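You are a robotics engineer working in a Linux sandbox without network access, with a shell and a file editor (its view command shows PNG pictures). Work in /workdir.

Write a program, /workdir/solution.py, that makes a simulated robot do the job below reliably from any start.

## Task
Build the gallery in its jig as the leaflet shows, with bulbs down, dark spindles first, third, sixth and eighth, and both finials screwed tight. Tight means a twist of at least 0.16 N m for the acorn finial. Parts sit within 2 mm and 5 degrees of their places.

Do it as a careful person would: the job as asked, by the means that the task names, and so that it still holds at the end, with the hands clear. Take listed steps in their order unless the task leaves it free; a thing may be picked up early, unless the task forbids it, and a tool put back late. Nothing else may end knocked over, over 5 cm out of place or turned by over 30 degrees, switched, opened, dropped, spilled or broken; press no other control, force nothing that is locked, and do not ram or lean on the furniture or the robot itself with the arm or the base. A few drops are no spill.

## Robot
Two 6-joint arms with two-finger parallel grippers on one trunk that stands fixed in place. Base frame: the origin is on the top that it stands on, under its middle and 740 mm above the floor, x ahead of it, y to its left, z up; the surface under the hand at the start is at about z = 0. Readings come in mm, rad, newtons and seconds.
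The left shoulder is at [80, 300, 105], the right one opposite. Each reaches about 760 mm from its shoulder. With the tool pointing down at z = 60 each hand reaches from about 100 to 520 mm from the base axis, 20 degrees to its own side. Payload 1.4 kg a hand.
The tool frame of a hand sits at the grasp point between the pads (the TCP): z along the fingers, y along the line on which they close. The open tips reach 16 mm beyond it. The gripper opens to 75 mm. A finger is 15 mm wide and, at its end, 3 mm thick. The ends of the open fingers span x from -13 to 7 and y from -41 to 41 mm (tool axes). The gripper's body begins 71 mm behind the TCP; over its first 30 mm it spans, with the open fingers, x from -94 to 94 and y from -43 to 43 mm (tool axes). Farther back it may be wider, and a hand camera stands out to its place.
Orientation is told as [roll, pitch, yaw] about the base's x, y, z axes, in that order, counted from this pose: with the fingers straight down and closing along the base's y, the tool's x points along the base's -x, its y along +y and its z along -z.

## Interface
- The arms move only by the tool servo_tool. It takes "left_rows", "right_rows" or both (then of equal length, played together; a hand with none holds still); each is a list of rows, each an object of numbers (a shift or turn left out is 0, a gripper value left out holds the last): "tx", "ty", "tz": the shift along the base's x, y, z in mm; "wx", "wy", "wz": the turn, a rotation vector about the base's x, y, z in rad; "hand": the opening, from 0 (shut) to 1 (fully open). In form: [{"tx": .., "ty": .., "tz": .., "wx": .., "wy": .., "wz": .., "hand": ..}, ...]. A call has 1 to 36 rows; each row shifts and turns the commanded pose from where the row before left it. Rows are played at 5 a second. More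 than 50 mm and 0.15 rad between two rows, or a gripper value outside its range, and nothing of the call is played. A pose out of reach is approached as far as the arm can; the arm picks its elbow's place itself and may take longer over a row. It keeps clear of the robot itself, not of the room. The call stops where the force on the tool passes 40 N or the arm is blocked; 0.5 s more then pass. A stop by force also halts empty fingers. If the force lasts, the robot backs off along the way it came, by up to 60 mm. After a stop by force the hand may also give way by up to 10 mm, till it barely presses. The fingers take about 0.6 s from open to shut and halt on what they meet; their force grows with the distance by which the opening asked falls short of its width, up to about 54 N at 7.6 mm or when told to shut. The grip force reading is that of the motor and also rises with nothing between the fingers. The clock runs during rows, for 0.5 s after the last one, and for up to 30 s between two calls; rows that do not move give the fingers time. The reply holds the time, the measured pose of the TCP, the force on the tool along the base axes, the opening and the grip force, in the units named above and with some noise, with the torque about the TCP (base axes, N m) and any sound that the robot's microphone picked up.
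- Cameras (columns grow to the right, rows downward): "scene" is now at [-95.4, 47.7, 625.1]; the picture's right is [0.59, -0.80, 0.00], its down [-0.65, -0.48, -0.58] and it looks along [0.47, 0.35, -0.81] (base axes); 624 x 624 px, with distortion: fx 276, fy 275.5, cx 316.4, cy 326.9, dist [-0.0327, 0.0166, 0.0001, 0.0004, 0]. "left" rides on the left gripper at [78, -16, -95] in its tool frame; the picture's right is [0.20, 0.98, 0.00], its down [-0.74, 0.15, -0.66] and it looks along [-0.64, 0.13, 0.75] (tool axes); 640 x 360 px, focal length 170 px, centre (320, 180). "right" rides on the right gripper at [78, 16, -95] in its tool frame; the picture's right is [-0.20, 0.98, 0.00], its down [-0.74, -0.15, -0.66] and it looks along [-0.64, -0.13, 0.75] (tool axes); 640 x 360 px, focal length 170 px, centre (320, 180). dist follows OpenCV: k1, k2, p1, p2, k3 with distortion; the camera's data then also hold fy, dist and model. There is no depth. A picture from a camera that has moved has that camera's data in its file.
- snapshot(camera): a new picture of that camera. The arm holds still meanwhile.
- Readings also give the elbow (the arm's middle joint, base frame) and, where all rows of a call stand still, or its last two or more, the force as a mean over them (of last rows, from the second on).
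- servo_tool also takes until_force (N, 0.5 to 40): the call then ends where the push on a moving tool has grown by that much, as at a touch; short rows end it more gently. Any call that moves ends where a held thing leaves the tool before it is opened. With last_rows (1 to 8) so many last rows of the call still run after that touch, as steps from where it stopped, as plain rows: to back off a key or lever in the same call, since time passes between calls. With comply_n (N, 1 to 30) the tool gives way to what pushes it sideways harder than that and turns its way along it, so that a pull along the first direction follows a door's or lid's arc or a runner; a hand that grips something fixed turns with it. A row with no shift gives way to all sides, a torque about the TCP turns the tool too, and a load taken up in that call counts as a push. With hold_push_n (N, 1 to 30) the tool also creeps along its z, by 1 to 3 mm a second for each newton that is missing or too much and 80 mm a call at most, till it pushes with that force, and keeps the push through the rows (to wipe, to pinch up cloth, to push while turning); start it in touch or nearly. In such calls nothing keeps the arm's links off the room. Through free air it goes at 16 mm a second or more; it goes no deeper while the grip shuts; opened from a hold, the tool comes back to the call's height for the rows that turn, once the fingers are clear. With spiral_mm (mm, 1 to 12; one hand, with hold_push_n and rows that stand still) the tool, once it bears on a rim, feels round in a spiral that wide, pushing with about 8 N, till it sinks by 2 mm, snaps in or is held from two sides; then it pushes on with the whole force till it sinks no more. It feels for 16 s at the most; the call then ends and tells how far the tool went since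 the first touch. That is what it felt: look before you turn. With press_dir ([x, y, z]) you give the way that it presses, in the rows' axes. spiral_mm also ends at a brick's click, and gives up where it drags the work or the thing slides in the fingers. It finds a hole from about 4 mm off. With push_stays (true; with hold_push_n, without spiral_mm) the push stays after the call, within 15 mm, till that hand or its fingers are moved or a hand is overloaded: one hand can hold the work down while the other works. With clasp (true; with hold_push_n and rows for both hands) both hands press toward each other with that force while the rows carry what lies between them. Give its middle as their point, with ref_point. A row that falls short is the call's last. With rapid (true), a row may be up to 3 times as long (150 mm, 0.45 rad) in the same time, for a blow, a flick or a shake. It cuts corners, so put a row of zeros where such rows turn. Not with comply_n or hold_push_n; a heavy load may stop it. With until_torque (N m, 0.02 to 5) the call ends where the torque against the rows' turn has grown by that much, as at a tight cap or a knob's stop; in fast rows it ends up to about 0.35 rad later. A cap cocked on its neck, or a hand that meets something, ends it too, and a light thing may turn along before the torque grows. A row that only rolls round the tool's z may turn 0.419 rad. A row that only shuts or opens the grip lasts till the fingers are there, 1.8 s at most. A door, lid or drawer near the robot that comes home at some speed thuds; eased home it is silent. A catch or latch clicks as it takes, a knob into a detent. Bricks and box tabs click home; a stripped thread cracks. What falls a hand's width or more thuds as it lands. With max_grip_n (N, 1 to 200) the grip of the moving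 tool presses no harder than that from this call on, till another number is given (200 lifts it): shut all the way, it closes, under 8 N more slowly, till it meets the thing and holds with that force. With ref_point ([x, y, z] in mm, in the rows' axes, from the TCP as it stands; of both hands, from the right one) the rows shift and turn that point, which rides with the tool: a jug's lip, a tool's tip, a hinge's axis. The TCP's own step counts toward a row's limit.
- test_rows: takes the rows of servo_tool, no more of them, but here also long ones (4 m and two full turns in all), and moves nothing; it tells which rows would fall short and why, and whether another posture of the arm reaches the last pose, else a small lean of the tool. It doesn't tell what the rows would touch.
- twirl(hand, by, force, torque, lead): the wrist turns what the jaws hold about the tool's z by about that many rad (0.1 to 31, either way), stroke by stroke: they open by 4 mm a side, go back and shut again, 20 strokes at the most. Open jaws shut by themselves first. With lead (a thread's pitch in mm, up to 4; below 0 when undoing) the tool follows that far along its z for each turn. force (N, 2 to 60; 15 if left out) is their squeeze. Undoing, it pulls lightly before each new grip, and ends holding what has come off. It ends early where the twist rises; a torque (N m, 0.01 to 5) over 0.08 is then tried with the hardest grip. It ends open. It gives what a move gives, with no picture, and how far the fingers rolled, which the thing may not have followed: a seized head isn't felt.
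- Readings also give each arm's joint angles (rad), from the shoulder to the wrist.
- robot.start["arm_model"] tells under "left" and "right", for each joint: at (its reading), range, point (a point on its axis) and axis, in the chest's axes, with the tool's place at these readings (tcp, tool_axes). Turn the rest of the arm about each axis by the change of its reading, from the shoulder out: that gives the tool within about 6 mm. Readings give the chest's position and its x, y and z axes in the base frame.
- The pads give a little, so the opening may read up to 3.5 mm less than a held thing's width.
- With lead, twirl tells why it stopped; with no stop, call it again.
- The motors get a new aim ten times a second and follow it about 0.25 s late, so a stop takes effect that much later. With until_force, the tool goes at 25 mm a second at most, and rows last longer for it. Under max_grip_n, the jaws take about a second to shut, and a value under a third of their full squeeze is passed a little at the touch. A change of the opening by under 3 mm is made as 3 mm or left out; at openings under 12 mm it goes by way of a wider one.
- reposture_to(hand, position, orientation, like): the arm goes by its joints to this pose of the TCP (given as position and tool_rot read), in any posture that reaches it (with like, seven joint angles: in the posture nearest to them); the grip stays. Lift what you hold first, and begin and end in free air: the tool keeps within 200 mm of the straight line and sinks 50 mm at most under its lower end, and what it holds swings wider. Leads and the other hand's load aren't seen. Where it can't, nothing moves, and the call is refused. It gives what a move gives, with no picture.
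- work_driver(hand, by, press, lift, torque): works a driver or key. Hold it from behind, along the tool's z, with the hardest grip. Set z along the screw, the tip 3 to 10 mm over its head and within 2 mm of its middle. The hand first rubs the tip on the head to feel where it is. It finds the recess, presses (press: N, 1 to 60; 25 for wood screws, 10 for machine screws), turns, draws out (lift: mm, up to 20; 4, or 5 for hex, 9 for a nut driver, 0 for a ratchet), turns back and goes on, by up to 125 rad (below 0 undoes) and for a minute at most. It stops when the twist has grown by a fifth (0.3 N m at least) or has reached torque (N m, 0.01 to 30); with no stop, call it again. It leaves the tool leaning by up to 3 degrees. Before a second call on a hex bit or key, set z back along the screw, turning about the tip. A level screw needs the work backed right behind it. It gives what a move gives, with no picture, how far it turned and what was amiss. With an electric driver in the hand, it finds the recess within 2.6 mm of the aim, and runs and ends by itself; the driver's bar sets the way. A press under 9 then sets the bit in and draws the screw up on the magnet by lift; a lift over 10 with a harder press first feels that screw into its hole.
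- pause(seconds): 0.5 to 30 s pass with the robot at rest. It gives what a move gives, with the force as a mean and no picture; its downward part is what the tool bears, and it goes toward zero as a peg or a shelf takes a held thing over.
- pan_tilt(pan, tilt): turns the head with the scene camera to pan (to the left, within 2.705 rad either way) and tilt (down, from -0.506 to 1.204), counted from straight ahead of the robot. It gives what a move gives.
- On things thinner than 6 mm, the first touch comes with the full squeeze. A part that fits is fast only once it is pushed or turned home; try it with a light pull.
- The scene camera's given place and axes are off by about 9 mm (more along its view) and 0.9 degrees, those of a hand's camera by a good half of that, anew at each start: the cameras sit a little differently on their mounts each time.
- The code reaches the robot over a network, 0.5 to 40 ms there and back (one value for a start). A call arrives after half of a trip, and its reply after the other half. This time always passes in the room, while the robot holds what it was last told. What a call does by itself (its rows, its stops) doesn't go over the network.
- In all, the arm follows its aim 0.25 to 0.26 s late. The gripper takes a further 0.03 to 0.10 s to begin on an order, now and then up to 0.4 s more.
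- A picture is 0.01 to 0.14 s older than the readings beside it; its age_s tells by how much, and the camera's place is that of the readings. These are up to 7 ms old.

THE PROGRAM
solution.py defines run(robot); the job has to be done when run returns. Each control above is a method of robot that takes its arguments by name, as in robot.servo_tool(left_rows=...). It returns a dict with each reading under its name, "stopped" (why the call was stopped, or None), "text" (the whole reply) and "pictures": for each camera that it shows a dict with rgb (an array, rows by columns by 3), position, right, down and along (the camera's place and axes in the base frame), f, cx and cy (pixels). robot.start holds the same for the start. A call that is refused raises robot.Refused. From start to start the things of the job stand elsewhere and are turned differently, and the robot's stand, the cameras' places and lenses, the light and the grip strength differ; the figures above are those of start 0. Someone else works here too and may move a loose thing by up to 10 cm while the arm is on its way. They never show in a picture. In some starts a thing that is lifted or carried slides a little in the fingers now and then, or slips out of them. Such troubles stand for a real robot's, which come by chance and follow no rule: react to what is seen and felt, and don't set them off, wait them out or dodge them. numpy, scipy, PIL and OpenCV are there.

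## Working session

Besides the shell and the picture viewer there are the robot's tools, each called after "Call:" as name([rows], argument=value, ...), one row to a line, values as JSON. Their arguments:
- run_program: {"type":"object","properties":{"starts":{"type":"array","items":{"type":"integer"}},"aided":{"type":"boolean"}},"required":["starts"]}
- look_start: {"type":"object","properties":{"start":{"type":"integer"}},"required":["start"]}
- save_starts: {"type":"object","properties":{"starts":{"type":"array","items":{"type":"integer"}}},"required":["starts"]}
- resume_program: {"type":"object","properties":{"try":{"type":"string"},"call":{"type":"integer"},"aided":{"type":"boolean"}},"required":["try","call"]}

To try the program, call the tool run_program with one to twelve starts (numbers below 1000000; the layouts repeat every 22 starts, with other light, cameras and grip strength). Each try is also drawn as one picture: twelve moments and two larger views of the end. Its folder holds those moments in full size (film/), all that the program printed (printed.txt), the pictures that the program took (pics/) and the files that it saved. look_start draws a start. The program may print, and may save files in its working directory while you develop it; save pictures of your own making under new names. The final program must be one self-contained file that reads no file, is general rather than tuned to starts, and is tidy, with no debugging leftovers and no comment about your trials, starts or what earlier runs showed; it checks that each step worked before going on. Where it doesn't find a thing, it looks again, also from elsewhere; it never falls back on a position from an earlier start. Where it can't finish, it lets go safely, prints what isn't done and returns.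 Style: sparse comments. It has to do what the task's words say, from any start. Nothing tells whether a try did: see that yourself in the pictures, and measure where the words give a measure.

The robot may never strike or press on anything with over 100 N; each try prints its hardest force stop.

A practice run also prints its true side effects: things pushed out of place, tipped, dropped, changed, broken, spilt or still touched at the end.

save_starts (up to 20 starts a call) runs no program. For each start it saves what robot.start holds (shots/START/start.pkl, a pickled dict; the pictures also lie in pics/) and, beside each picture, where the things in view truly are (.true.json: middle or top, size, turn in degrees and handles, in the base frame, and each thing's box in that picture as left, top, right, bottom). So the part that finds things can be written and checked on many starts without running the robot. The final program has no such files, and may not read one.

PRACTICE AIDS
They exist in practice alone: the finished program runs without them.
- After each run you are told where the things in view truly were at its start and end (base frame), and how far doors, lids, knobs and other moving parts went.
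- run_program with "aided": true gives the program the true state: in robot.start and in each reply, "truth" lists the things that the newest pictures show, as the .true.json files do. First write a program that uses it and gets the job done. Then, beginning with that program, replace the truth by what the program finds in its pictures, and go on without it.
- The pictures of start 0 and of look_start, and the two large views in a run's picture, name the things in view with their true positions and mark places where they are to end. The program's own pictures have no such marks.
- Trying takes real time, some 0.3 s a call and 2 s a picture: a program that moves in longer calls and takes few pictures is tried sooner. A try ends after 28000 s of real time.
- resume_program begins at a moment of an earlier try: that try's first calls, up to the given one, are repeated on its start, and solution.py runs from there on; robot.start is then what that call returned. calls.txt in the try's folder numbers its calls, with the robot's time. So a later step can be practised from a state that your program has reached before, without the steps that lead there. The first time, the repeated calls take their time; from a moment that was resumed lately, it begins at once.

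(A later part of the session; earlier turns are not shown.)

```bash
cd /workdir; cat src/f_planner.py src/g_search.py
```

```text
# ---------------------------------------------------------------- planning

# Solids are a centre, half sizes, and whether they are round. These are the robot's mast and pedestals.
FRAME = np.array([(0, 0, 350, 22, 22, 350, 1), (0, 0, 20, 55, 55, 20, 1), (60, 300, 70, 52, 52, 70, 1),
                  (60, -300, 70, 52, 52, 70, 1), (60, 300, 2, 38, 103, 3, 0), (60, -300, 2, 38, 103, 3, 0)], float)


class Room:
    """The solids that a hand has to keep clear of."""

    def __init__(self, things, arms=()):
        rows = [(np.eye(4), solid) for solid in FRAME] + [(t.T, solid) for t in things for solid in t.shape.solids]
        rows += [(pose(centre), (0, 0, 0, r, r, r, 1)) for arm in arms for centre, r in zip(*arm.balls())]
        self.centre = np.array([carry(T, solid[:3]) for T, solid in rows])
        self.axes = np.array([T[:3, :3] for T, _ in rows])
        self.half = np.array([solid[3:6] for _, solid in rows], float)
        self.round = np.array([solid[6] > 0 for _, solid in rows])

    def distances(self, points, among=slice(None)):
        v = np.abs((points - self.centre[among, None]) @ self.axes[among])
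        drums = self.round[among]
        v[drums, :, 0], v[drums, :, 1] = np.hypot(v[drums, :, 0], v[drums, :, 1]), -1e3
        v -= self.half[among, None]
        return norm(np.maximum(v, 0)) + np.minimum(v.max(2), 0)

    def clearance(self, points, radii=0.0, most=30):
        middle = (points.min(0) + points.max(0)) / 2
        near = self.distances(middle[None])[:, 0] < (norm(points - middle) + radii).max() + most
        least = min((points[:, 2] - radii).min(), most)
        return min(least, (self.distances(points, near) - radii).min()) if near.any() else least

    def hand_clearance(self, T, side, width, most=30):
        return min(self.clearance(carry(T, balls[:, :3]), balls[:, 3], most) for balls in hand_balls(side, round(width)))


def raised(q, side, by):
    """A posture with the hand higher up: leaning outward and drawn inward as far as wrist and elbow need."""
    T = shifted(chain(q, side)[0], Z * by)
    out = unit((T[:3, 3] - base_of(side)) * [1, 1, 0])
    for _ in range(40):
        up = joints(T, side)
        if up[3] > HIGH[3] - 0.04:
            T = about(T[:3, 3], np.cross(out, Z) * 0.02) @ T
        elif up[2] < min(q[2], 0.6):
            T = shifted(T, out * -3)
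        else:
            break
    return np.clip(up, LOW + 0.02, HIGH - 0.02)


def route(arm, room, goal, widths, load):
    """Legs of postures (up, across, down) with room to spare for hand, forearm and load, or None."""
    start, side, stand = joints(arm.sent, arm.side), arm.side, arm.stand()

    def measure(q):
        T, points, axes = chain(q + arm.offsets(gravity(*chain(q, side))), side)
        T = stand @ T
        spare = [room.hand_clearance(T, side, width, 50) for width in widths]
        spare += [room.clearance(*arm_balls(points, axes, side), 50)]
        return min(spare + [room.clearance(carry(T, points), 0, 50) for points in load])

    def passes(a, b, wanted):
        probe = [chain(q, side)[0] for q in np.linspace(a, b, 5)]
        sweep = 4 * max(norm(g[:3]) + 90 * norm(g[3:]) for g in map(gap, probe, probe[1:])) + 1e-6
        share = 0.0
        while share < 1:
            spare = measure(a + (b - a) * share) - wanted
            if spare < 0:
                return False
            share += (spare + 4) / sweep
        return True

    def ladder(q):
        rungs = [(q, measure(q))]
        for lift in (25, 30, 35, 40, 50, 60):
            up = raised(rungs[-1][0], side, lift)
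            if not passes(rungs[-1][0], up, min(rungs[0][1] - 2.5, 5)):
                break
            rungs.append((up, measure(up)))
        return rungs

    ups, downs = ladder(start), ladder(goal)
    pairs = sorted(product(range(len(ups)), range(len(downs))), key=lambda ij: sum(ij) + max(ij))
    for wanted, (i, j) in product((22, 12), pairs):
        (a, spare_a), (b, spare_b) = ups[i], downs[j]
        near, far = sorted((a, b), key=lambda q: norm((chain(q, side)[0][:3, 3] - base_of(side))[:2]))
        drawn_in = np.r_[0.8 * far[0] + 0.2 * near[0], near[1:]]
        for way in ([a, b], [a, drawn_in, b]):
            if min(spare_a, spare_b) > wanted + 2 and all(passes(p, q, wanted) for p, q in zip(way, way[1:])):
                return [[q for q, _ in ups[1:i + 1]], *([q] for q in way[1:]), [q for q, _ in downs[:j]][::-1]]
    return None


class Grip:
    """A way to hold a thing: the tool's pose in its frame, tilted in the fingers' plane, and the width there."""

    def __init__(self, height, width, tilt, pad, floor=-99.0, cost=0.0):
        R = turn(Y * -tilt) @ DOWN
        T = pose(Z * height - R @ (Z * pad), R)
        self.T = shifted(T, Z * max(0, floor - carry(T, FINGER_TIP)[:, 2].min()))
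        self.width, self.tilt, self.cost = width, tilt, cost + 1.5 * abs(tilt - 0.1) ** 1.5


TILTS = np.radians(np.arange(-110, 111, 10))
STEEP = np.radians(np.arange(-30, 51, 10))
GRIPS = {
    'foot rail': [Grip(9, 36, t, 10, 3) for t in STEEP],
    'top rail': [Grip(8, 30, t, 10, 3) for t in STEEP],
    'spindle': [Grip(62, 14, t, 10) for t in STEEP],
    'post': [Grip(53, 24, t, 9) for t in TILTS],
    'finial': [Grip(8, 28, t, 10, 2.5) for t in STEEP],
}
TURNS = {kind: [flat(0, 0, 0, a) for a in np.arange(0, 6.28, np.pi if 'rail' in kind else np.pi / 12)] for kind in GRIPS}


def approach(H):
    """The steepest way up that keeps a thing between the fingers."""
    return unit(Z - H[:3, 1] * H[2, 1])


def stance_for(arm, room, poses, width, rises, sight=None):
    """The best of these tool poses, each to be kept along a way up. Returns cost and number, or None."""
    back, side, ranked = inv(arm.stand()), arm.side, []
    offsets = arm.offsets(np.array([0, 8, 5, 1, 0, 0]))
    for k, H in enumerate(poses):
        q = joints(back @ H, side) - offsets
        if leeway(q) > 0.04:
            up = joints(back @ shifted(H, approach(H) * rises[-1]), side) - offsets
            excess = max(0, up[3] - HIGH[3] + 0.15)
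            up[3] -= excess
            spare = min(leeway(q), leeway(up))
            if spare > 0.04 and excess < 0.3:
                strain = 0.2 * abs(q[5]) + 0.5 * abs(q[4] - np.pi / 2) + 0.1 / (q[2] - 0.3)
                ranked.append((strain + 0.08 / spare + 5 * excess, k))
    best = None
    for cost, k in sorted(ranked):
        if best is not None and cost + 0.5 > best[0]:
            break
        H = poses[k]
        clear = min(room.hand_clearance(shifted(H, approach(H) * rise), side, width) for rise in rises)
        if sight is not None:
            line = np.linspace(sight, carry(H, arm.mount[:3, 3]), 12)[2:]
            cost += 0.15 * max(0, 12 - room.clearance(line))
        if clear > 0.8 and (best is None or cost + 4 / clear < best[0]):
            best = cost + 4 / clear, k
    return best


# ---------------------------------------------------------------- finding things in pictures

TABLE = np.array([(-60, -360), (740, 920)])
LEVELS = {'board': BOARD_TOP, 'stand': BOARD_TOP, 'jig': JIG_TOP}
SMALL = ('spindle', 'post', 'finial')


def lying(tilt, radius, middle):
    return pose(Z * radius) @ spin(Y * tilt) @ pose(Z * -middle)


# How things rest: a small one on whatever is under it, a large one above the table.
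RESTS = {'spindle': [lying(0, 39, 39), lying(1.59, 7.7, 39)],
         'post': [lying(0, 30, 30), lying(1.57, 11.7, 30)],
         'finial': [lying(0, 14, 14), lying(1.57, 13.7, 14), lying(1.91, 12.9, 14)],
         'foot rail': [pose(), pose(Z * BOARD_TOP)], 'top rail': [pose(), pose(Z * BOARD_TOP)]}


def on_table(points):
    return (np.abs(points[:, :2] - TABLE.mean(0)) < np.ptp(TABLE, axis=0) / 2).all(1)


def around(spot, radius):
    return lambda points: norm(points[:, :2] - spot[:2]) < radius


def level(things, points):
    """The height of the table, or of the board or jig on it, under these points."""
    z = np.zeros(len(points))
    for thing in things:
        if thing.kind in LEVELS:
            inside = np.abs(carry(inv(thing.T), points * [1, 1, 0]))[:, :2] < thing.shape.boxes[0][1, :2]
            z[inside.all(1)] = LEVELS[thing.kind]
    return z


def corners(T, solid, grow):
    drum = [(np.cos(a), np.sin(a), z) for a in np.arange(8) * np.pi / 4 for z in (-1, 1)]
    return carry(T, solid[:3] + (solid[3:6] + grow) * np.array(drum if solid[6] else list(product((-1, 1), repeat=3))))


def mask_known(view, things):
    """Hides the robot and the known things from a search, but not what stands on them."""
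    known = np.zeros_like(view.mask)
    for thing in sorted(things, key=lambda t: t.kind not in LEVELS):
        for k, solid in enumerate(thing.shape.solids):
            view.paint(known, corners(thing.T, solid, 2.5), 1)
            if k == 0 and thing.kind in LEVELS:
                view.paint(known, corners(thing.T, solid, -3)[1::2] + 3 * Z, 0)
    for solid in FRAME:
        view.paint(known, corners(pose(), solid, 6), 1)
    view.mask, view.maps = view.mask | known, {}


def tone(views, point):
    """Brightness, redness and yellowness at a point, as most views show them."""
    tones = [view.sample(view.tones, view.project(point)[0][None, None])[0, 0]
             for view in views if view.shows(*view.project(point))]
    return np.median([(t[0], t[1] / t[0], t[2] / t[0]) for t in tones] or [(0, 0, 0)], axis=0)


def blob_seeds(views, things, rests, wanted, rng):
    """Rows (x, y, yaw, rest, rise, pitch) around the spots where edges of all directions gather."""
    x, y = np.meshgrid(*(np.arange(lo, hi, 5) for lo, hi in TABLE.T))
    points = np.c_[x.ravel(), y.ravel(), np.zeros(x.size)]
    points[:, 2] = level(things, points) + 18
    got, seen = 0, 0
    for view in views:
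        pixels, depth = view.project(points)
        shown = view.shows(pixels, depth)
        column, row = np.where(shown, pixels.T + 0.5, 0).astype(int)
        got, seen = got + shown * np.sort(view.edge_map(5)[:, row, column], 0)[:5].mean(0), seen + shown
    lively = (got / (seen + 0.5) * wanted(points)).astype(np.float32)
    peaks = np.nonzero((lively > 0) & (lively == cv2.dilate(lively.reshape(x.shape), np.ones((7, 7))).ravel()))[0]
    if not len(peaks):
        return np.zeros((0, 6))
    count = min(50000, 8000 * len(peaks))
    spots = points[rng.choice(peaks[np.argsort(-lively[peaks])[:30]], count), :2] + rng.normal(size=(count, 2)) * 14
    propped = (rng.random((count, 1)) < 0.3) * rng.normal((4, 0), (4, 0.3), (count, 2))
    return np.c_[spots, rng.uniform(-np.pi, np.pi, count), rng.integers(len(rests), size=count), propped]


def line_seeds(views, shape, rests, wanted, rng):
    """Such rows that each lay a level edge of the shape on an edge in a picture."""
    marks, rows = shape.marks[(np.abs(shape.marks[:, 5]) < 0.01) & (shape.marks[:, 12] == Shape.RIM)], []
    for view in views:
        strength, angle = view.lines()
        row, column = np.nonzero(strength > 0.5)
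        k = rng.choice(np.arange(len(row)), 150000 // len(views) * (len(row) > 0))
        mark, rest = rng.choice(marks, len(k)), rng.integers(len(rests), size=len(k))
        pixels, normal, z = np.c_[column[k], row[k]], angle[row[k], column[k]], mark[:, 2] + rests[rest, 2, 3]
        a, b = view.onto(pixels, z), view.onto(pixels + np.c_[-np.sin(normal), np.cos(normal)], z)
        yaw = heading((b - a).T) - heading(mark[:, 3:5].T) + np.pi * rng.integers(2, size=len(k))
        origin = a[:, :2] @ [1, 1j] - mark[:, :2] @ [1, 1j] * np.exp(1j * yaw)
        rows.append(np.c_[origin.real, origin.imag, yaw, rest, np.zeros((len(k), 2))])
    rows = np.vstack(rows)
    return rng.permutation(rows[on_table(rows) & wanted(rows)])[:40000]


def search(kind, views, things, wanted, rng):
    """Where a shape's edges fit the views, the best first: merit, pose and its doubt. wanted tells where to seek."""
    shape, rests, small = SHAPES[kind], np.array(RESTS.get(kind, [pose()])), kind in SMALL

    def posed(rows):
        x, y, yaw, rest, rise, pitch = rows.T
        c, s, cp, sp = np.cos(yaw), np.sin(yaw), np.cos(pitch), np.sin(pitch)
        rest = rests[rest.astype(int)]
        R = np.moveaxis([[c * cp, -s, c * sp], [s * cp, c, s * sp], [-sp, 0 * c, cp]], 2, 0)
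        T, middle = rest.copy(), rest[:, :3] @ np.r_[shape.middle, 1] * small
        T[:, :3, 3] -= middle
        T[:, :3] = R @ T[:, :3]
        T[:, :3, 3] += middle + np.c_[x, y, rise + level(things, rows[:, :3]) * small]
        return T

    def merit(rows, blur, edges):
        poses, every = posed(rows), max(1, shape.count // edges)
        got, seen = sum(view.merit(shape, poses, blur, every) for view in views)
        return got / (seen + 0.2) * np.where(rows[:, 5] == 0, 1, 0.88) * wanted(rows)

    rows = blob_seeds(views, things, rests, wanted, rng) if small else line_seeds(views, shape, rests, wanted, rng)
    if not len(rows):
        return []
    rows = rows[np.argsort(-merit(rows, 2 if small else 3, 70))]
    for keep, blur, mm in ((500, 2, 5), (250, 2, 4), (120, 2, 3), (70, 1, 2), (40, 1, 1.5), (30, 1, 1), (30, 1, 0.6)):
        rows = rows[:10 * keep]
        cells = np.c_[rows[:, :2] // 14, rows[:, 3], rows[:, 5] == 0, np.round(posed(rows)[:, :2, 2 * small] / 0.7)]
        rows = rows[np.sort(np.unique(cells, axis=0, return_index=True)[1])][:keep]
        steps = rng.normal(size=(len(rows), 24, 6)) * [1, 1, 1 / shape.radius, 0, 0.6, 0.03] * rng.choice((0.4, 1, 3), (24, 1))
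        steps[rows[:, 5] == 0, :, 4:] = 0
        if not small:
            steps[:, 16:] = 10 * steps[:, 16:, :1] * np.c_[np.cos(rows[:, 2]), np.sin(rows[:, 2]), 0 * rows[:, :4]][:, None]
        steps[:, 0] = 0
        tries = rows[:, None] + mm * steps
        merits = merit(tries.reshape(-1, 6), blur, 70 if keep > 70 else 200).reshape(len(rows), -1)
        order = np.argsort(-merits.max(1))
        rows = tries[order, merits.argmax(1)[order]]
    room, inner, found = Room(things), shape.middle + (shape.cloud[::3] - shape.middle) * 0.8, []
    for value, row, T in zip(merits.max(1)[order], rows, posed(rows)):
        _, red, yellow = tone(views, carry(T, shape.middle))
        wooden = not small or kind == 'spindle' or yellow > 0.12 and (kind == 'post' or red > 0.3)
        if value > 0.1 and wooden and room.clearance(carry(T, inner)) > -1:
            found.append((value, T, resting(shape, T, 3, row[5] != 0) if small else doubt(4, 0.2, 0.001, 0.02)))
    return found


def resting(shape, T, mm, propped=False):
    """The doubt in the pose of a turned part that rests within some mm of T."""
    R, flat_out = T[:3, :3], lean(T) > 0.8
    angles = (0.15, 0.15) if propped else (0.12, 0.08 if shape is SHAPES['finial'] else 0.02) if flat_out else (0.01, 0.01)
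    M = lever(-R @ shape.middle) @ np.block([[EYE, 0 * EYE], [0 * EYE, R]])
    return M @ np.diag(np.array([mm, mm, 2.5 if propped else 0.4, *angles, 1e-4]) ** 2) @ M.T
```

```bash
cd /workdir; cat src/h_scout.py /tmp/h_hands_old.py; cat dev/devlib.py dev/exp_base.py dev/exp11.py dev/exp4.py dev/build.py
```

```text
# ---------------------------------------------------------------- looking about

# Bearing from straight ahead to the arm's own side, radius, height, tilt, roll, sway and opening.
SURVEY = {'left': [(0, 280, 210, 0.35, 0, 0, 75), (-0.9, 300, 210, 0.35, -0.7, 0, 30), (-0.7, 300, 210, 0.35, 1.2, -0.3, 75),
                   (-0.1, 320, 210, 0.4, -1.3, 0.3, 50), (0.2, 230, 290, 0.8, -0.3, 0, 75), (0.6, 300, 210, 0.35, -1.2, 0, 50),
                   (0.7, 380, 200, 0.42, 0.4, 0, 30), (0.9, 200, 200, 0.3, 0, 0, 75), (1.3, 380, 200, 0.42, 0.2, 0, 75),
                   (1.7, 330, 210, 0.35, -1.1, 0.3, 50)],
          'right': [(0, 280, 210, 0.35, 0, 0, 75), (-0.9, 300, 210, 0.35, -0.7, 0, 30), (-0.7, 300, 210, 0.35, 1.2, -0.3, 75),
                    (-0.4, 230, 290, 0.8, -0.3, 0, 75), (-0.1, 320, 210, 0.4, -1.3, 0.3, 50)]}
PARK = {'left': (1.0, 220, 220, 0.45, 0, 0), 'right': (0, 200, 220, 0.45, 0, 0)}


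def stance(side, bearing, radius, z, tilt, roll, sway):
    R = turn(Z * bearing * side)
    return pose(base_of(side) + R @ X * radius + Z * z, R @ turn(Y * -tilt) @ turn(X * sway * side) @ turn(Z * roll * side) @ DOWN)


def rating(sights):
    """The mean match over some views."""
    match, share = np.array([*sights, (0, 0.05)]).T
    return match @ share / share.sum()


class Scout:
    """Moves the arms through free air and keeps track of where things are."""

    def __init__(self, robot):
        self.robot, self.world = robot, World()
        self.arms = [Arm(robot, self.world, name) for name in ('left', 'right')]
        self.active = self.arms[0]

    def new(self, kind):
        return self.world.enlist(Thing(kind))

    def known(self, *but):
        return [t for t in self.world.things if t.arm is None and t not in but]

    def room(self, arm, *but):
        return Room(self.known(*but), [other for other in self.arms if other is not arm and other is not self.active])

    def use(self, arm):
        """Parks the other arm. An arm's first pictures tell how it truly stands."""
        if arm is not self.active:
            idle = self.active
            self.travel(idle, stance(idle.side, *PARK[idle.name]))
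            self.active = arm
        if not arm.ready:
            for view in self.sweep(arm):
                self.world.review(view, self.known() + [None])

    def travel(self, arm, T, width=None):
        goal = arm.aim(T)
        load = [] if arm.held is None else [carry(arm.held.T, arm.held.shape.cloud[::2])]
        legs = leeway(goal) > 0 and route(arm, self.room(arm), goal, {round(width or arm.width), round(arm.width)}, load)
        if not legs:
            raise Trouble('no free way for the arm')
        for k, leg in enumerate(legs):
            if leg and not arm.follow(leg, 1 if 0 < k < len(legs) - 1 else 0.7, width=width if k == 1 else None):
                raise Trouble('the arm was stopped on its way')
        arm.allowance = np.zeros(6)

    def look(self, arm):
        view = arm.snapshot()
        seen = self.world.absorb(view, self.world.things)
        for thing in self.world.things:
            thing.match, thing.share = seen.get(thing, (0, 0))
        return view

    def sweep(self, arm):
        """Pictures of the whole table from high above it."""
        views = []
        for *way, width in SURVEY[arm.name]:
            if not arm.follow([joints(stance(arm.side, *way), arm.side)], width=width):
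                raise Trouble('the arm was stopped on its way')
            views.append(arm.snapshot())
        arm.ready = True
        return views

    def peek(self, arm, spot, aside, distance=110):
        """A picture of a spot from close by, and from as far to that side as the arm can go."""
        room, out = self.room(arm), heading(spot - base_of(arm.side))
        for more, share, tilt in product((0, 50, 100), (1, 0.6, 0.3, 0), np.arange(0.25, 1.05, 0.1)):
            R = turn(Z * (out + aside * share)) @ turn(Y * -tilt) @ DOWN
            H = pose(spot - R[:, 2] * (more + max(distance, (110 - spot[2]) / np.cos(tilt))), R)
            if leeway(arm.aim(H)) > 0.06 and room.hand_clearance(H, arm.side, FULL_OPEN) > 20:
                self.travel(arm, H, FULL_OPEN)
                return self.look(arm)
        raise Trouble('no place to look from')

    def pick_out(self, thing, views, wanted):
        """Gives a thing the pose that fits the views best. Returns its match and share in each view."""
        world, thing.T = self.world, None
        for view in views:
            world.review(view, [])
            mask_known(view, self.known())
        before, tried, best = world.remember(), [], (0, world.remember(), {})
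        for merit, T, cov in search(thing.kind, views, self.known(), wanted, world.rng):
            middle = carry(T, thing.shape.middle)
            if len(tried) < 4 and all(norm(middle - other) > 10 or abs(T[:3, 2] @ axis) < 0.9 for other, axis in tried):
                tried.append((middle, T[:3, 2]))
                world.put(thing, T, cov)
                sights = {view: sight for view in views for sight in world.review(view, [thing]).values()}
                score = rating(sights.values()) + 2 * merit
                if score > best[0]:
                    best = score, world.remember(), sights
                world.recall(before)
        world.recall(best[1])
        return best[2]

    def find(self, arm, thing, views, wanted=on_table):
        """Seeks a thing in the views, and makes sure of it from close by. New pictures are added to the views."""
        refused = []

        def left_over(points):
            return np.all([wanted(points), *(~near(points) for near in refused)], axis=0)

        for _ in range(4):
            sights = self.pick_out(thing, views, left_over)
            if thing.T is None:
                return False
            small = thing.kind in SMALL
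            if not small and rating(sights.values()) > 0.7:
                return True
            spot, thing.T = thing.middle, None
            close = [self.peek(arm, spot, aside, 110 if small else 190) for aside in (-0.8, 0.8)]
            views += close
            sights = self.pick_out(thing, views, around(spot, 35 if small else 70))
            if rating([sights[view] for view in close if view in sights]) > 0.6:
                return True
            thing.T = None
            refused.append(around(spot, 25))
        return False

    def find_from_above(self, things):
        """Finds large things with the head's camera."""
        view = View(self.robot.snapshot(camera='scene')['pictures']['scene'])
        for thing in things:
            for _, T, _ in search(thing.kind, [view], self.known(), on_table, self.world.rng)[:1]:
                self.world.put(thing, T, doubt(18, 0.2, 0.001, 0.025))


# ---------------------------------------------------------------- taking and fitting

def resting(xy, yaw=0.02, tilt=0.002, z=0.2):
    return np.diag(np.array([xy, xy, z, tilt, tilt, yaw]) ** 2)


class Seat:
    """A thing's place on another one. The two first meet with the thing by entry above it."""

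    def __init__(self, on, x, z, entry, touch=(0,)):
        self.on, self.local, self.entry, self.touch = on, flat(x, 0, z), entry, np.outer(touch, X)

    @property
    def T(self):
        return self.on.T @ self.local


class Hands:
    def __init__(self, robot):
        self.robot, self.world, self.fixtures = robot, World(), []
        self.arms = [Arm(robot, self.world, name) for name in ('left', 'right')]

    def room(self, *but):
        return Room([(t.shape, t.T) for t in self.world.things if t.arm is None and t not in but] + self.fixtures)

    def look(self, arm, fingers=False):
        return arm.look(fingers)

    def travel(self, arm, T, width=None):
        goal = arm.aim(T)
        load = [] if arm.held is None else [carry(arm.held.T, arm.held.shape.cloud[::2])]
        legs = leeway(goal) > 0 and route(arm, self.room(), goal, {round(width or arm.width), round(arm.width)}, load)
        if not legs:
            raise Trouble('no free way for the arm')
        for k, leg in enumerate(legs):
            if leg and not arm.follow(leg, 1 if 0 < k < len(legs) - 1 else 0.7, width=width if k == 1 else None):
                raise Trouble('the arm was stopped on its way')
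        arm.allowance = np.zeros(6)

    def rise_over(self, thing, H):
        """How far the fingers have to rise from the grasp H to clear the thing."""
        near = carry(thing.place, thing.shape.cloud)
        near = near[norm((near - H[:3, 3])[:, :2]) < 50]
        return (near[:, 2].max() - carry(H, FINGER_TIP)[:, 2].min() + 8) / approach(H)[2]

    def to_take(self, arm, room, thing, grip):
        poses = [thing.T @ S @ grip.T for S in TURNS[thing.kind]]
        rise = self.rise_over(thing, poses[0])
        found = stance_for(arm, room, poses, grip.width + 13, (0, rise / 2, rise))
        return found and (found[0], inv(thing.T) @ poses[found[1]])

    def to_fit(self, arm, room, thing, seat, grasp, width):
        poses = [seat.T @ S @ grasp for S in TURNS[thing.kind]]
        top = seat.entry + 14
        found = stance_for(arm, room, poses, width + 7, (0, 15, top / 2, top), seat.T[:3, 3] + Z * seat.entry)
        return found and (found[0], TURNS[thing.kind][found[1]])

    def plan(self, thing, seat, arms):
        best, with_it, without = (np.inf,), self.room(), self.room(thing)
        for grip, arm in product(sorted(GRIPS[thing.kind], key=lambda g: g.cost), arms):
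            if grip.cost + 1.5 < best[0]:
                take = self.to_take(arm, with_it, thing, grip)
                fit = take and self.to_fit(arm, without, thing, seat, grip.T, grip.width)
                if fit and grip.cost + take[0] + fit[0] < best[0]:
                    best = grip.cost + take[0] + fit[0], arm, grip, take[1]
        if len(best) == 1:
            raise Trouble(f'no grasp for the {thing.kind}')
        return best

    def take(self, arm, thing, grip, grasp, lift):
        def over(height):
            H = shifted(thing.T @ grasp, approach(thing.T @ grasp) * height)
            return arm.eased(H, H[:3, 3])

        rise = self.rise_over(thing, over(0))
        self.travel(arm, over(rise), grip.width + 13)
        self.look(arm)
        if (thing.match or 0) < SEEN:
            raise Trouble(f'the {thing.kind} is not where it was')
        if norm(gap(arm.tool, over(rise))[:3]) > 2.5:
            arm.go(over(rise))
        arm.steer(over(3), step=10)
        self.look(arm)
        for _ in range(3):
            if norm(arm.steer(over(0))[:3]) < 0.9:
                break
        before = arm.tool
        arm.grip(0)
        if abs(arm.width - grip.width + 1.2) > 3:
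            raise Trouble(f'the fingers missed the {thing.kind}')
        ideal = inv(grasp)
        T = nudged(ideal, gap(ideal, inv(before) @ thing.T) * [1, 0, 1, 0, 1, 0])
        self.world.put(thing, T, np.diag(np.array([0.7, 0.4, 0.6, 0.01, 0.012, 0.01]) ** 2), arm=arm)
        arm.held = thing
        arm.nudge(Z * lift)

    def slacken(self, thing, mm, rad):
        """Allows for a held thing having slid and swung between the pads."""
        M = lever(thing.T[:3, 3] - Z * 9)
        self.world.loosen(thing, M @ np.diag(np.array([mm, 0, mm, rad / 10, rad, rad / 10]) ** 2) @ M.T)

    def fit(self, arm, thing, seat, grip):
        found = self.to_fit(arm, self.room(), thing, seat, inv(thing.T), grip.width)
        if not found:
            raise Trouble(f'the {thing.kind} is held badly')
        seat.local = seat.local @ found[1]

        def over(height, aside=(0, 0, 0)):
            T = shifted(seat.T, Z * height + aside)
            return arm.eased(T @ inv(thing.T), T[:3, 3])

        def miss():
            return gap(seat.T, thing.place)[:3]

        def off(aside):
            points = seat.touch + Z * 0
            return norm((carry(thing.place, points) - carry(seat.T, points) - aside)[:, :2]).max()

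        self.travel(arm, over(seat.entry + 12))
        self.look(arm)
        for attempt in range(10):
            aside = np.zeros(3) if attempt < 2 else turn(Z * attempt * 2.4)[:, 0] * 0.55 * np.sqrt(attempt)
            arm.steer(over(seat.entry + 4.5, aside), step=5)
            self.look(arm)
            for k in range(5):
                arm.steer(over(seat.entry + 2, aside))
                if off(aside) < 0.7:
                    break
            before = gap(seat.T, thing.place) * [1, 1, 1, 1e3, 1e3, 1e3]
            arm.go(nudged(over(seat.entry - 4, aside), arm.allowance), step=2)
            print('   attempt', attempt, k, aside, before - np.r_[Z * seat.entry, 0, 0, 0], miss() - Z * seat.entry, arm.force)
            if miss()[2] < seat.entry - 2.6:
                break
            self.slacken(thing, 0.4, 0.02)
        else:
            raise Trouble(f'the {thing.kind} does not go in')
        return over, miss

    def let_go(self, arm, thing, T, cov, width, on=None):
        H = arm.tool
        rise = self.rise_over(thing, H)
        arm.grip(width)
        arm.held = None
        self.world.put(thing, T, cov, on=on)
        H = shifted(H, approach(H) * rise)
        arm.go(arm.eased(H, H[:3, 3]), step=10)
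import pickle,time,os,copy
np.set_printoptions(precision=2,suppress=True,linewidth=200)
def overlay(view,world,k=2,box=None,things=None):
    im=view.rgb.copy(); im[view.mask>0]=(im[view.mask>0]*.6).astype(np.uint8)+np.uint8([0,0,40]); im=cv2.resize(im,None,fx=k,fy=k,interpolation=cv2.INTER_CUBIC)
    for t in things or world.things:
        e=Edges.of(view,t.shape,t.place,[(o.shape,o.place) for o in world.things if o is not t])
        col=(0,255,255) if (t.match or 0)>.45 else (255,0,255)
        for a,b in zip(e.pixels,e.normal):
            d=b[::-1]*[1,-1]*.6*k; c=(a+.5)*k-.5
            cv2.line(im,tuple(np.round((c-d)*16).astype(int)),tuple(np.round((c+d)*16).astype(int)),col,1,cv2.LINE_AA,4)
    if box: im=im[box[1]*k:box[3]*k,box[0]*k:box[2]*k]
    return im[::-1,::-1].copy()
def from_truth(truth):
    out=[]
    for t in truth:
        if 'yaw' not in t: continue
        n=t['name']; x,y,z=t['centre']; yaw=np.radians(t['yaw']); lo=t['foot_top_z'][0]
        if t['tilt']>3: continue
        if n=='gallery jig': out.append(('jig',flat(x,y,0,yaw),n))
        elif 'board' in n: out.append(('stand' if 'right' in n else 'board',flat(x,y,0,yaw+np.pi/2),n))
        else:
            for k in ('foot rail','top rail','spindle','post','finial'):
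                if k in n: out.append((k,flat(x,y,lo,yaw),n))
    return out
LOG=open("log.txt","w",buffering=1); _print=print
def print(*a,file=None,**k): _print(*a,file=LOG,**k)
class Spy:
    def __init__(s,robot): s._r=robot; s.start=robot.start; s.Refused=robot.Refused; s.n=0; s.truth=robot.start.get('truth'); s.t=0
    def __getattr__(s,name):
        if name.startswith('_'): raise AttributeError(name)
        f=getattr(s._r,name)
        def call(**k):
            r=f(**k); s.n+=1; s.t=r.get('time',s.t)
            if 'truth' in r: s.truth=r['truth']
            if r.get('stopped'): print('  [%d] stopped:'%s.n,r['stopped'])
            for l in r['text'].split('\n'):
                if l and not l.startswith(('left_','right_','time','chest','head pan','left joints allow','right joints allow','stopped','picture','left picture','right picture')) and name!='snapshot': print('  [%d]'%s.n,l[:300])
            return r
        return call
class Pk(pickle.Pickler):
    def persistent_id(s,o):
        if isinstance(o,Spy): return ('spy',)
        if isinstance(o,View): return ('none',)
        if isinstance(o,Shape):
            for k,v in SHAPES.items():
                if v is o: return ('shape',k)
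        if isinstance(o,type) and globals().get(o.__name__) is o and o.__module__==Spy.__module__: return ('cls',o.__name__)
class Up(pickle.Unpickler):
    def persistent_load(s,p): return s.spy if p[0]=='spy' else None if p[0]=='none' else SHAPES[p[1]] if p[0]=='shape' else globals()[p[1]]
def save(job,name):
    with open(name+'.pkl','wb') as f: Pk(f).dump((job.robot.n,job))
    print('CHECKPOINT',name,'call',job.robot.n,'t',job.robot.t)
def restore(robot,path):
    u=Up(open(path,'rb')); u.spy=Spy(robot); u.spy.n,job=u.load()
    for a in job.arms:
        if robot is not None and a.name+'_position' in robot.start: a.read(robot.start)
    return job
NL=[0]; _look=Scout.look
def dev_look(s,a):
    C0=a.camera()[0]; h0=a.held and a.held.T; v=_look(s,a); NL[0]+=1
    print('look %d [%d] t%.0f'%(NL[0],s.robot.n,s.robot.t),(gap(C0,v.T)*[1,1,1,1e3,1e3,1e3]).round(1),' '.join('%s%s%.0f'%('*'*(t is a.held),t.kind[:2],t.match*100) for t in s.world.things if t.share>.05),'' if a.held is None else (gap(h0,a.held.T)*[1,1,1,1e3,1e3,1e3]).round(1))
    cv2.imwrite('ov%03d.jpg'%NL[0],overlay(v,s.world)[...,::-1]); return v
Scout.look=dev_look
_pick=Scout.pick_out
def dev_pick(s,t,views,wanted):
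    t0=time.process_time(); r=_pick(s,t,views,wanted)
    print('PICK',t.kind,'none' if t.T is None else '%s axis %s lean %.0f rating %.2f'%(t.middle.round(),t.T[:3,2 if t.kind in SMALL else 0],np.degrees(lean(t.T)),rating(r.values())),' '.join('%.0f'%(100*m) for m,_ in r.values()),'%.1fs'%(time.process_time()-t0),file=LOG); return r
Scout.pick_out=dev_pick
def timed(f):
    def g(*a,**k):
        t=time.process_time(); r=f(*a,**k); t=time.process_time()-t
        if t>1.5: print('   slow',f.__name__,'%.1f'%t)
        return r
    return g
route=timed(route)
def get(job,kind): return [t for t in job.world.things if t.kind==kind]
def tell(job,word):
    for t in job.robot.truth or []:
        if word in t['name']: print('   truth',t['name'],t['centre'],t.get('yaw'),t.get('tilt'))
def say(a,tag): print('  ',tag,'tool',a.tool[:3,3],'lag',gap(a.sent,a.reading)[:3],'F',a.force,'M',a.torque,'w',a.width,a.reply[a.name+'_grasp_force'])
def run(robot):
    J=Scout(Spy(robot)); L,R=J.arms; w=J.world
    for a in J.arms: a.follow([raised(a.q,a.side,40)])
    R.follow([joints(stance(-1,*PARK['right']),-1)])
    views=J.sweep(L); jig,stand=J.new('jig'),J.new('stand'); J.find_from_above([jig,stand])
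    for v in views: w.review(v,[jig,stand,None])
    for x,y in RACK_HOLES: w.put(J.new('spindle'),stand.T@flat(x,y,12),doubt(.7,.3,.02,1e-4),on=stand)
    for v in views: w.review(v,w.things[2:])
    for kind in('leaflet','foot rail','top rail','board','finial','finial','post','post'):
        t=J.new(kind); ok=J.find(L,t,views); print('FOUND',kind,ok)
    save(J,'found')
    pickle.dump([(v.rgb,v.state) for v in views],open('views.pkl','wb'))
    _print(J.robot.t,[(t.kind[:2],t.middle.round().tolist(),round(np.degrees(lean(t.T)))) for t in w.things[-4:]])
def place(J,t,seat,cov,lift=20):
    t0=time.process_time(); cost,a,grip,grasp=J.plan(t,seat,J.arms[:1]); print('PLAN',t.kind,'%.2f'%cost,'tilt %.0f'%np.degrees(grip.tilt),'%.1fs'%(time.process_time()-t0))
    J.take(a,t,grip,grasp,lift); say(a,'taken'); over,miss=J.fit(a,t,seat,grip)
    if seat.entry>20:
        a.go(over(12),step=8); say(a,'nearly'); print(miss())
    a.go(over(-2),step=3); say(a,'home'); print('   miss',miss())
    J.let_go(a,t,seat.T,cov,grip.width+7,seat.on); J.look(a); print('   off',gap(seat.T,t.T)*[1,1,1,1e3,1e3,1e3])
def run(robot):
    J=Hands(Spy(robot)); survey(J); foot,jig=get(J,'foot rail')[0],get(J,'jig')[0]
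    place(J,foot,Seat(jig,0,JIG_TOP,9,RODS),resting(.6,.005)); save(J,'foot')
    pools={c:[t for t in get(J,'spindle') if c in t.label] for c in('dark','pale')}
    for k,x in enumerate(HOLES):
        place(J,pools['dark' if k in(0,2,5,7) else 'pale'].pop(),Seat(foot,x,FOOT_HIGH-TENON,TENON),resting(.4,1e-4,.02))
    save(J,'spindles')
    for t,x in zip(get(J,'post'),RODS):
        place(J,t,Seat(foot,x,FOOT_HIGH,ROD_HIGH-FOOT_HIGH),resting(.4,1e-4,.01))
    save(J,'posts')
    place(J,get(J,'top rail')[0],Seat(foot,0,80,26,RODS),resting(.4,.003,.003))
    save(J,'top')
import sys,glob,os
def source(extra=()):
    return ''.join(open(f).read() for f in sorted(glob.glob('/workdir/src/[a-y]_*.py'))+list(extra))
if __name__=='__main__':
    open('/workdir/solution.py','w').write(source(['/workdir/dev/'+f for f in sys.argv[1:]]).rstrip()+'\n')
```

Call:
run_program(starts=[44,45,46,51], aided=true)

```text
start 44: the program ran to its end; ended at 122 s after 40 calls; force stops 0; side effects: none; picture: runs/024_start44/film.png
truly, at the start (base frame, mm): gallery jig middle [235.0, 330.0, 18.0], turned -90.0 degrees; gallery foot rail middle [235.0, 550.0, 62.0], turned 0.0 degrees; gallery top rail middle [301.0, 618.0, 17.0], turned -172.0 degrees; end post middle [130.0, 781.0, 39.0], turned 89.0 degrees; end post middle [185.0, 735.0, 39.0], turned -179.0 degrees; dark spindle middle [130.0, 80.0, 51.0], turned -89.0 degrees; dark spindle middle [185.0, 81.0, 51.0], turned -89.0 degrees; dark spindle middle [240.0, 82.0, 51.0], turned -89.0 degrees; dark spindle middle [295.0, 83.0, 51.0], turned -89.0 degrees; pale spindle middle [132.0, 5.0, 51.0], turned -89.0 degrees; pale spindle middle [187.0, 6.0, 51.0], turned -89.0 degrees; pale spindle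 middle [242.0, 7.0, 51.0], turned -89.0 degrees; pale spindle middle [297.0, 8.0, 51.0], turned -89.0 degrees; acorn finial middle [353.0, 769.0, 25.0], turned 81.0 degrees; acorn finial middle [428.0, 757.0, 14.0], turned 68.0 degrees; gallery leaflet middle [525.0, 330.0, 133.0], turned -90.0 degrees
truly, at the end (base frame, mm): gallery jig middle [235.0, 330.0, 18.0], turned -90.0 degrees; gallery foot rail middle [235.0, 550.0, 62.0], turned 0.0 degrees; gallery top rail middle [301.0, 618.0, 17.0], turned -172.0 degrees; end post middle [130.0, 781.0, 39.0], turned 89.0 degrees; end post middle [185.0, 735.0, 39.0], turned -179.0 degrees; dark spindle middle [130.0, 80.0, 51.0], turned -89.0 degrees; dark spindle middle [185.0, 81.0, 51.0], turned -89.0 degrees; dark spindle middle [240.0, 82.0, 51.0], turned -89.0 degrees; dark spindle middle [295.0, 83.0, 51.0], turned -89.0 degrees; pale spindle middle [132.0, 5.0, 51.0], turned -89.0 degrees; pale spindle middle [187.0, 6.0, 51.0], turned -89.0 degrees; pale spindle middle [242.0, 7.0, 51.0], turned -89.0 degrees; pale spindle middle [297.0, 8.0, 51.0], turned -89.0 degrees; acorn finial middle [353.0, 769.0, 25.0], turned 81.0 degrees; acorn finial middle [428.0, 757.0, 14.0], turned 68.0 degrees; left gallery parts board middle [235.0, 645.0, 5.0], turned -90.0 degrees
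122.1 [('fi', [424.0, 756.0, 14.0], 91), ('fi', [349.0, 768.0, 25.0], 0), ('po', [181.0, 734.0, 39.0], 0), ('po', [125.0, 780.0, 39.0], 0)]

start 45: the program ran to its end; ended at 129 s after 43 calls; force stops 0; side effects: none; picture: runs/024_start45/film.png
truly, at the start (base frame, mm): gallery jig middle [335.0, 330.0, 18.0], turned -90.0 degrees; gallery foot rail middle [335.0, 550.0, 62.0], turned 0.0 degrees; gallery top rail middle [294.0, 627.0, 17.0], turned 4.0 degrees; end post middle [279.0, 749.0, 39.0], turned -148.0 degrees; end post middle [346.0, 820.0, 11.0], turned 1.0 degrees; dark spindle middle [235.0, 90.0, 51.0], turned -90.0 degrees; dark spindle middle [290.0, 90.0, 51.0], turned -90.0 degrees; dark spindle middle [345.0, 90.0, 51.0], turned -90.0 degrees; dark spindle middle [400.0, 90.0, 51.0], turned -90.0 degrees; pale spindle middle [235.0, 15.0, 51.0], turned -90.0 degrees; pale spindle middle [290.0, 15.0, 51.0], turned -90.0 degrees; pale spindle middle [345.0, 15.0, 51.0], turned -90.0 degrees; pale spindle middle [400.0, 15.0, 51.0], turned -90.0 degrees; acorn finial middle [381.0, 683.0, 25.0], turned 93.0 degrees; acorn finial middle [483.0, 766.0, 25.0], turned 1.0 degrees; gallery leaflet middle [625.0, 330.0, 133.0], turned -90.0 degrees
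truly, at the end (base frame, mm): gallery jig middle [335.0, 330.0, 18.0], turned -90.0 degrees; gallery foot rail middle [335.0, 550.0, 62.0], turned 0.0 degrees; gallery top rail middle [294.0, 627.0, 17.0], turned 4.0 degrees; end post middle [279.0, 749.0, 39.0], turned -148.0 degrees; end post middle [346.0, 820.0, 11.0], turned 1.0 degrees; dark spindle middle [235.0, 90.0, 51.0], turned -90.0 degrees; dark spindle middle [290.0, 90.0, 51.0], turned -90.0 degrees; dark spindle middle [345.0, 90.0, 51.0], turned -90.0 degrees; dark spindle middle [400.0, 90.0, 51.0], turned -90.0 degrees; pale spindle middle [235.0, 15.0, 51.0], turned -90.0 degrees; pale spindle middle [290.0, 15.0, 51.0], turned -90.0 degrees; pale spindle middle [345.0, 15.0, 51.0], turned -90.0 degrees; pale spindle middle [400.0, 15.0, 51.0], turned -90.0 degrees; acorn finial middle [381.0, 683.0, 25.0], turned 93.0 degrees; acorn finial middle [483.0, 766.0, 25.0], turned 1.0 degrees; left gallery parts board middle [335.0, 645.0, 5.0], turned -90.0 degrees
129.3 [('fi', [375.0, 681.0, 25.0], 0), ('fi', [477.0, 764.0, 25.0], 0), ('po', [273.0, 748.0, 39.0], 0), ('po', [341.0, 820.0, 11.0], 89)]

start 46: the program ran to its end; ended at 125 s after 40 calls; force stops 0; side effects: none; picture: runs/024_start46/film.png
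truly, at the start (base frame, mm): gallery jig middle [389.0, 101.0, 18.0], turned 169.0 degrees; gallery foot rail middle [385.0, 300.0, 62.0], turned 0.0 degrees; gallery top rail middle [385.0, 375.0, 17.0], turned 0.0 degrees; end post middle [176.0, 456.0, 30.0], turned -148.0 degrees; end post middle [310.0, 575.0, 11.0], turned -171.0 degrees; dark spindle middle [276.0, -150.0, 51.0], turned -90.0 degrees; dark spindle middle [331.0, -150.0, 51.0], turned -90.0 degrees; dark spindle middle [386.0, -151.0, 51.0], turned -90.0 degrees; dark spindle middle [441.0, -151.0, 51.0], turned -90.0 degrees; pale spindle middle [275.0, -225.0, 51.0], turned -90.0 degrees; pale spindle middle [330.0, -225.0, 51.0], turned -90.0 degrees; pale spindle middle [385.0, -226.0, 51.0], turned -90.0 degrees; pale spindle middle [440.0, -226.0, 51.0], turned -90.0 degrees; acorn finial middle [584.0, 519.0, 12.0], turned -111.0 degrees; right gallery parts board middle [375.0, -226.0, 11.0], turned -90.0 degrees; left gallery parts board middle [385.0, 395.0, 5.0], turned -90.0 degrees
truly, at the end (base frame, mm): gallery jig middle [389.0, 101.0, 18.0], turned 169.0 degrees; gallery foot rail middle [385.0, 300.0, 62.0], turned 0.0 degrees; gallery top rail middle [385.0, 375.0, 17.0], turned 0.0 degrees; end post middle [176.0, 456.0, 30.0], turned -148.0 degrees; end post middle [310.0, 575.0, 11.0], turned -171.0 degrees; dark spindle middle [276.0, -150.0, 51.0], turned -90.0 degrees; dark spindle middle [331.0, -150.0, 51.0], turned -90.0 degrees; dark spindle middle [386.0, -151.0, 51.0], turned -90.0 degrees; dark spindle middle [441.0, -151.0, 51.0], turned -90.0 degrees; pale spindle middle [275.0, -225.0, 51.0], turned -90.0 degrees; pale spindle middle [330.0, -225.0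, 51.0], turned -90.0 degrees; pale spindle middle [385.0, -226.0, 51.0], turned -90.0 degrees; pale spindle middle [440.0, -226.0, 51.0], turned -90.0 degrees; acorn finial middle [584.0, 519.0, 12.0], turned -111.0 degrees; acorn finial middle [540.0, 430.0, 25.0], turned -11.0 degrees; left gallery parts board middle [385.0, 395.0, 5.0], turned -90.0 degrees
124.5 [('fi', [536.0, 427.0, 25.0], 0), ('fi', [580.0, 516.0, 12.0], 110), ('po', [171.0, 456.0, 30.0], 0), ('po', [306.0, 575.0, 12.0], 90)]

start 51: the program crashed; ended at 141 s after 42 calls; force stops 0; side effects: none; picture: runs/024_start51/film.png
truly, at the start (base frame, mm): gallery jig middle [235.0, 330.0, 18.0], turned -90.0 degrees; gallery foot rail middle [235.0, 550.0, 62.0], turned 0.0 degrees; gallery top rail middle [235.0, 625.0, 17.0], turned 0.0 degrees; end post middle [102.0, 831.0, 11.0], turned -171.0 degrees; end post middle [254.0, 781.0, 39.0], turned -116.0 degrees; dark spindle middle [135.0, 90.0, 51.0], turned -90.0 degrees; dark spindle middle [190.0, 90.0, 51.0], turned -90.0 degrees; dark spindle middle [245.0, 90.0, 51.0], turned -90.0 degrees; dark spindle middle [300.0, 90.0, 51.0], turned -90.0 degrees; pale spindle middle [135.0, 15.0, 51.0], turned -90.0 degrees; pale spindle middle [190.0, 15.0, 51.0], turned -90.0 degrees; pale spindle middle [245.0, 15.0, 51.0], turned -90.0 degrees; pale spindle middle [300.0, 15.0, 51.0], turned -90.0 degrees; acorn finial middle [327.0, 821.0, 13.0], turned 134.0 degrees; acorn finial middle [431.0, 727.0, 12.0], turned -95.0 degrees; gallery leaflet middle [515.0, 356.0, 133.0], turned -90.0 degrees
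truly, at the end (base frame, mm): gallery jig middle [235.0, 330.0, 18.0], turned -90.0 degrees; gallery foot rail middle [235.0, 550.0, 62.0], turned 0.0 degrees; gallery top rail middle [235.0, 625.0, 17.0], turned 0.0 degrees; end post middle [102.0, 831.0, 11.0], turned -171.0 degrees; end post middle [254.0, 781.0, 39.0], turned -116.0 degrees; dark spindle middle [135.0, 90.0, 51.0], turned -90.0 degrees; dark spindle middle [190.0, 90.0, 51.0], turned -90.0 degrees; dark spindle middle [245.0, 90.0, 51.0], turned -90.0 degrees; dark spindle middle [300.0, 90.0, 51.0], turned -90.0 degrees; pale spindle middle [135.0, 15.0, 51.0], turned -90.0 degrees; pale spindle middle [190.0, 15.0, 51.0], turned -90.0 degrees; pale spindle middle [245.0, 15.0, 51.0], turned -90.0 degrees; pale spindle middle [300.0, 15.0, 51.0], turned -90.0 degrees; acorn finial middle [327.0, 821.0, 13.0], turned 134.0 degrees; acorn finial middle [431.0, 727.0, 12.0], turned -95.0 degrees; gallery leaflet middle [515.0, 356.0, 133.0], turned -90.0 degrees
Traceback (most recent call last):
  File "solution.py", line 1405, in run
    t=J.new(kind); ok=J.find(L,t,views); print('FOUND',kind,ok)
                      ~~~~~~^^^^^^^^^^^
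  File "solution.py", line 1299, in find
    close = [self.peek(arm, spot, aside, 110 if small else 190) for aside in (-0.8, 0.8)]
             ~~~~~~~~~^^^^^^^^^^^^^^^^^^^^^^^^^^^^^^^^^^^^^^^^^
  File "solution.py", line 1260, in peek
    self.travel(arm, H, FULL_OPEN)
    ~~~~~~~~~~~^^^^^^^^^^^^^^^^^^^
  File "solution.py", line 1232, in travel
    if leg and not arm.follow(leg, 1 if 0 < k < len(legs) - 1 else 0.7, width=width if k == 1 else None):
                   ~~~~~~~~~~^^^^^^^^^^^^^^^^^^^^^^^^^^^^^^^^^^^^^^^^^^^^^^^^^^^^^^^^^^^^^^^^^^^^^^^^^^^
  File "solution.py", line 841, in follow
    return self.play([chain([np.interp(s, rows, angles) for angles in path.T], self.side)[0]
           ~~~~~~~~~^^^^^^^^^^^^^^^^^^^^^^^^^^^^^^^^^^^^^^^^^^^^^^^^^^^^^^^^^^^^^^^^^^^^^^^^
  File "solution.py", line 797, in play
    raise Trouble('a pose is out of reach')
<run_path>.Trouble: a pose is out of reach
```

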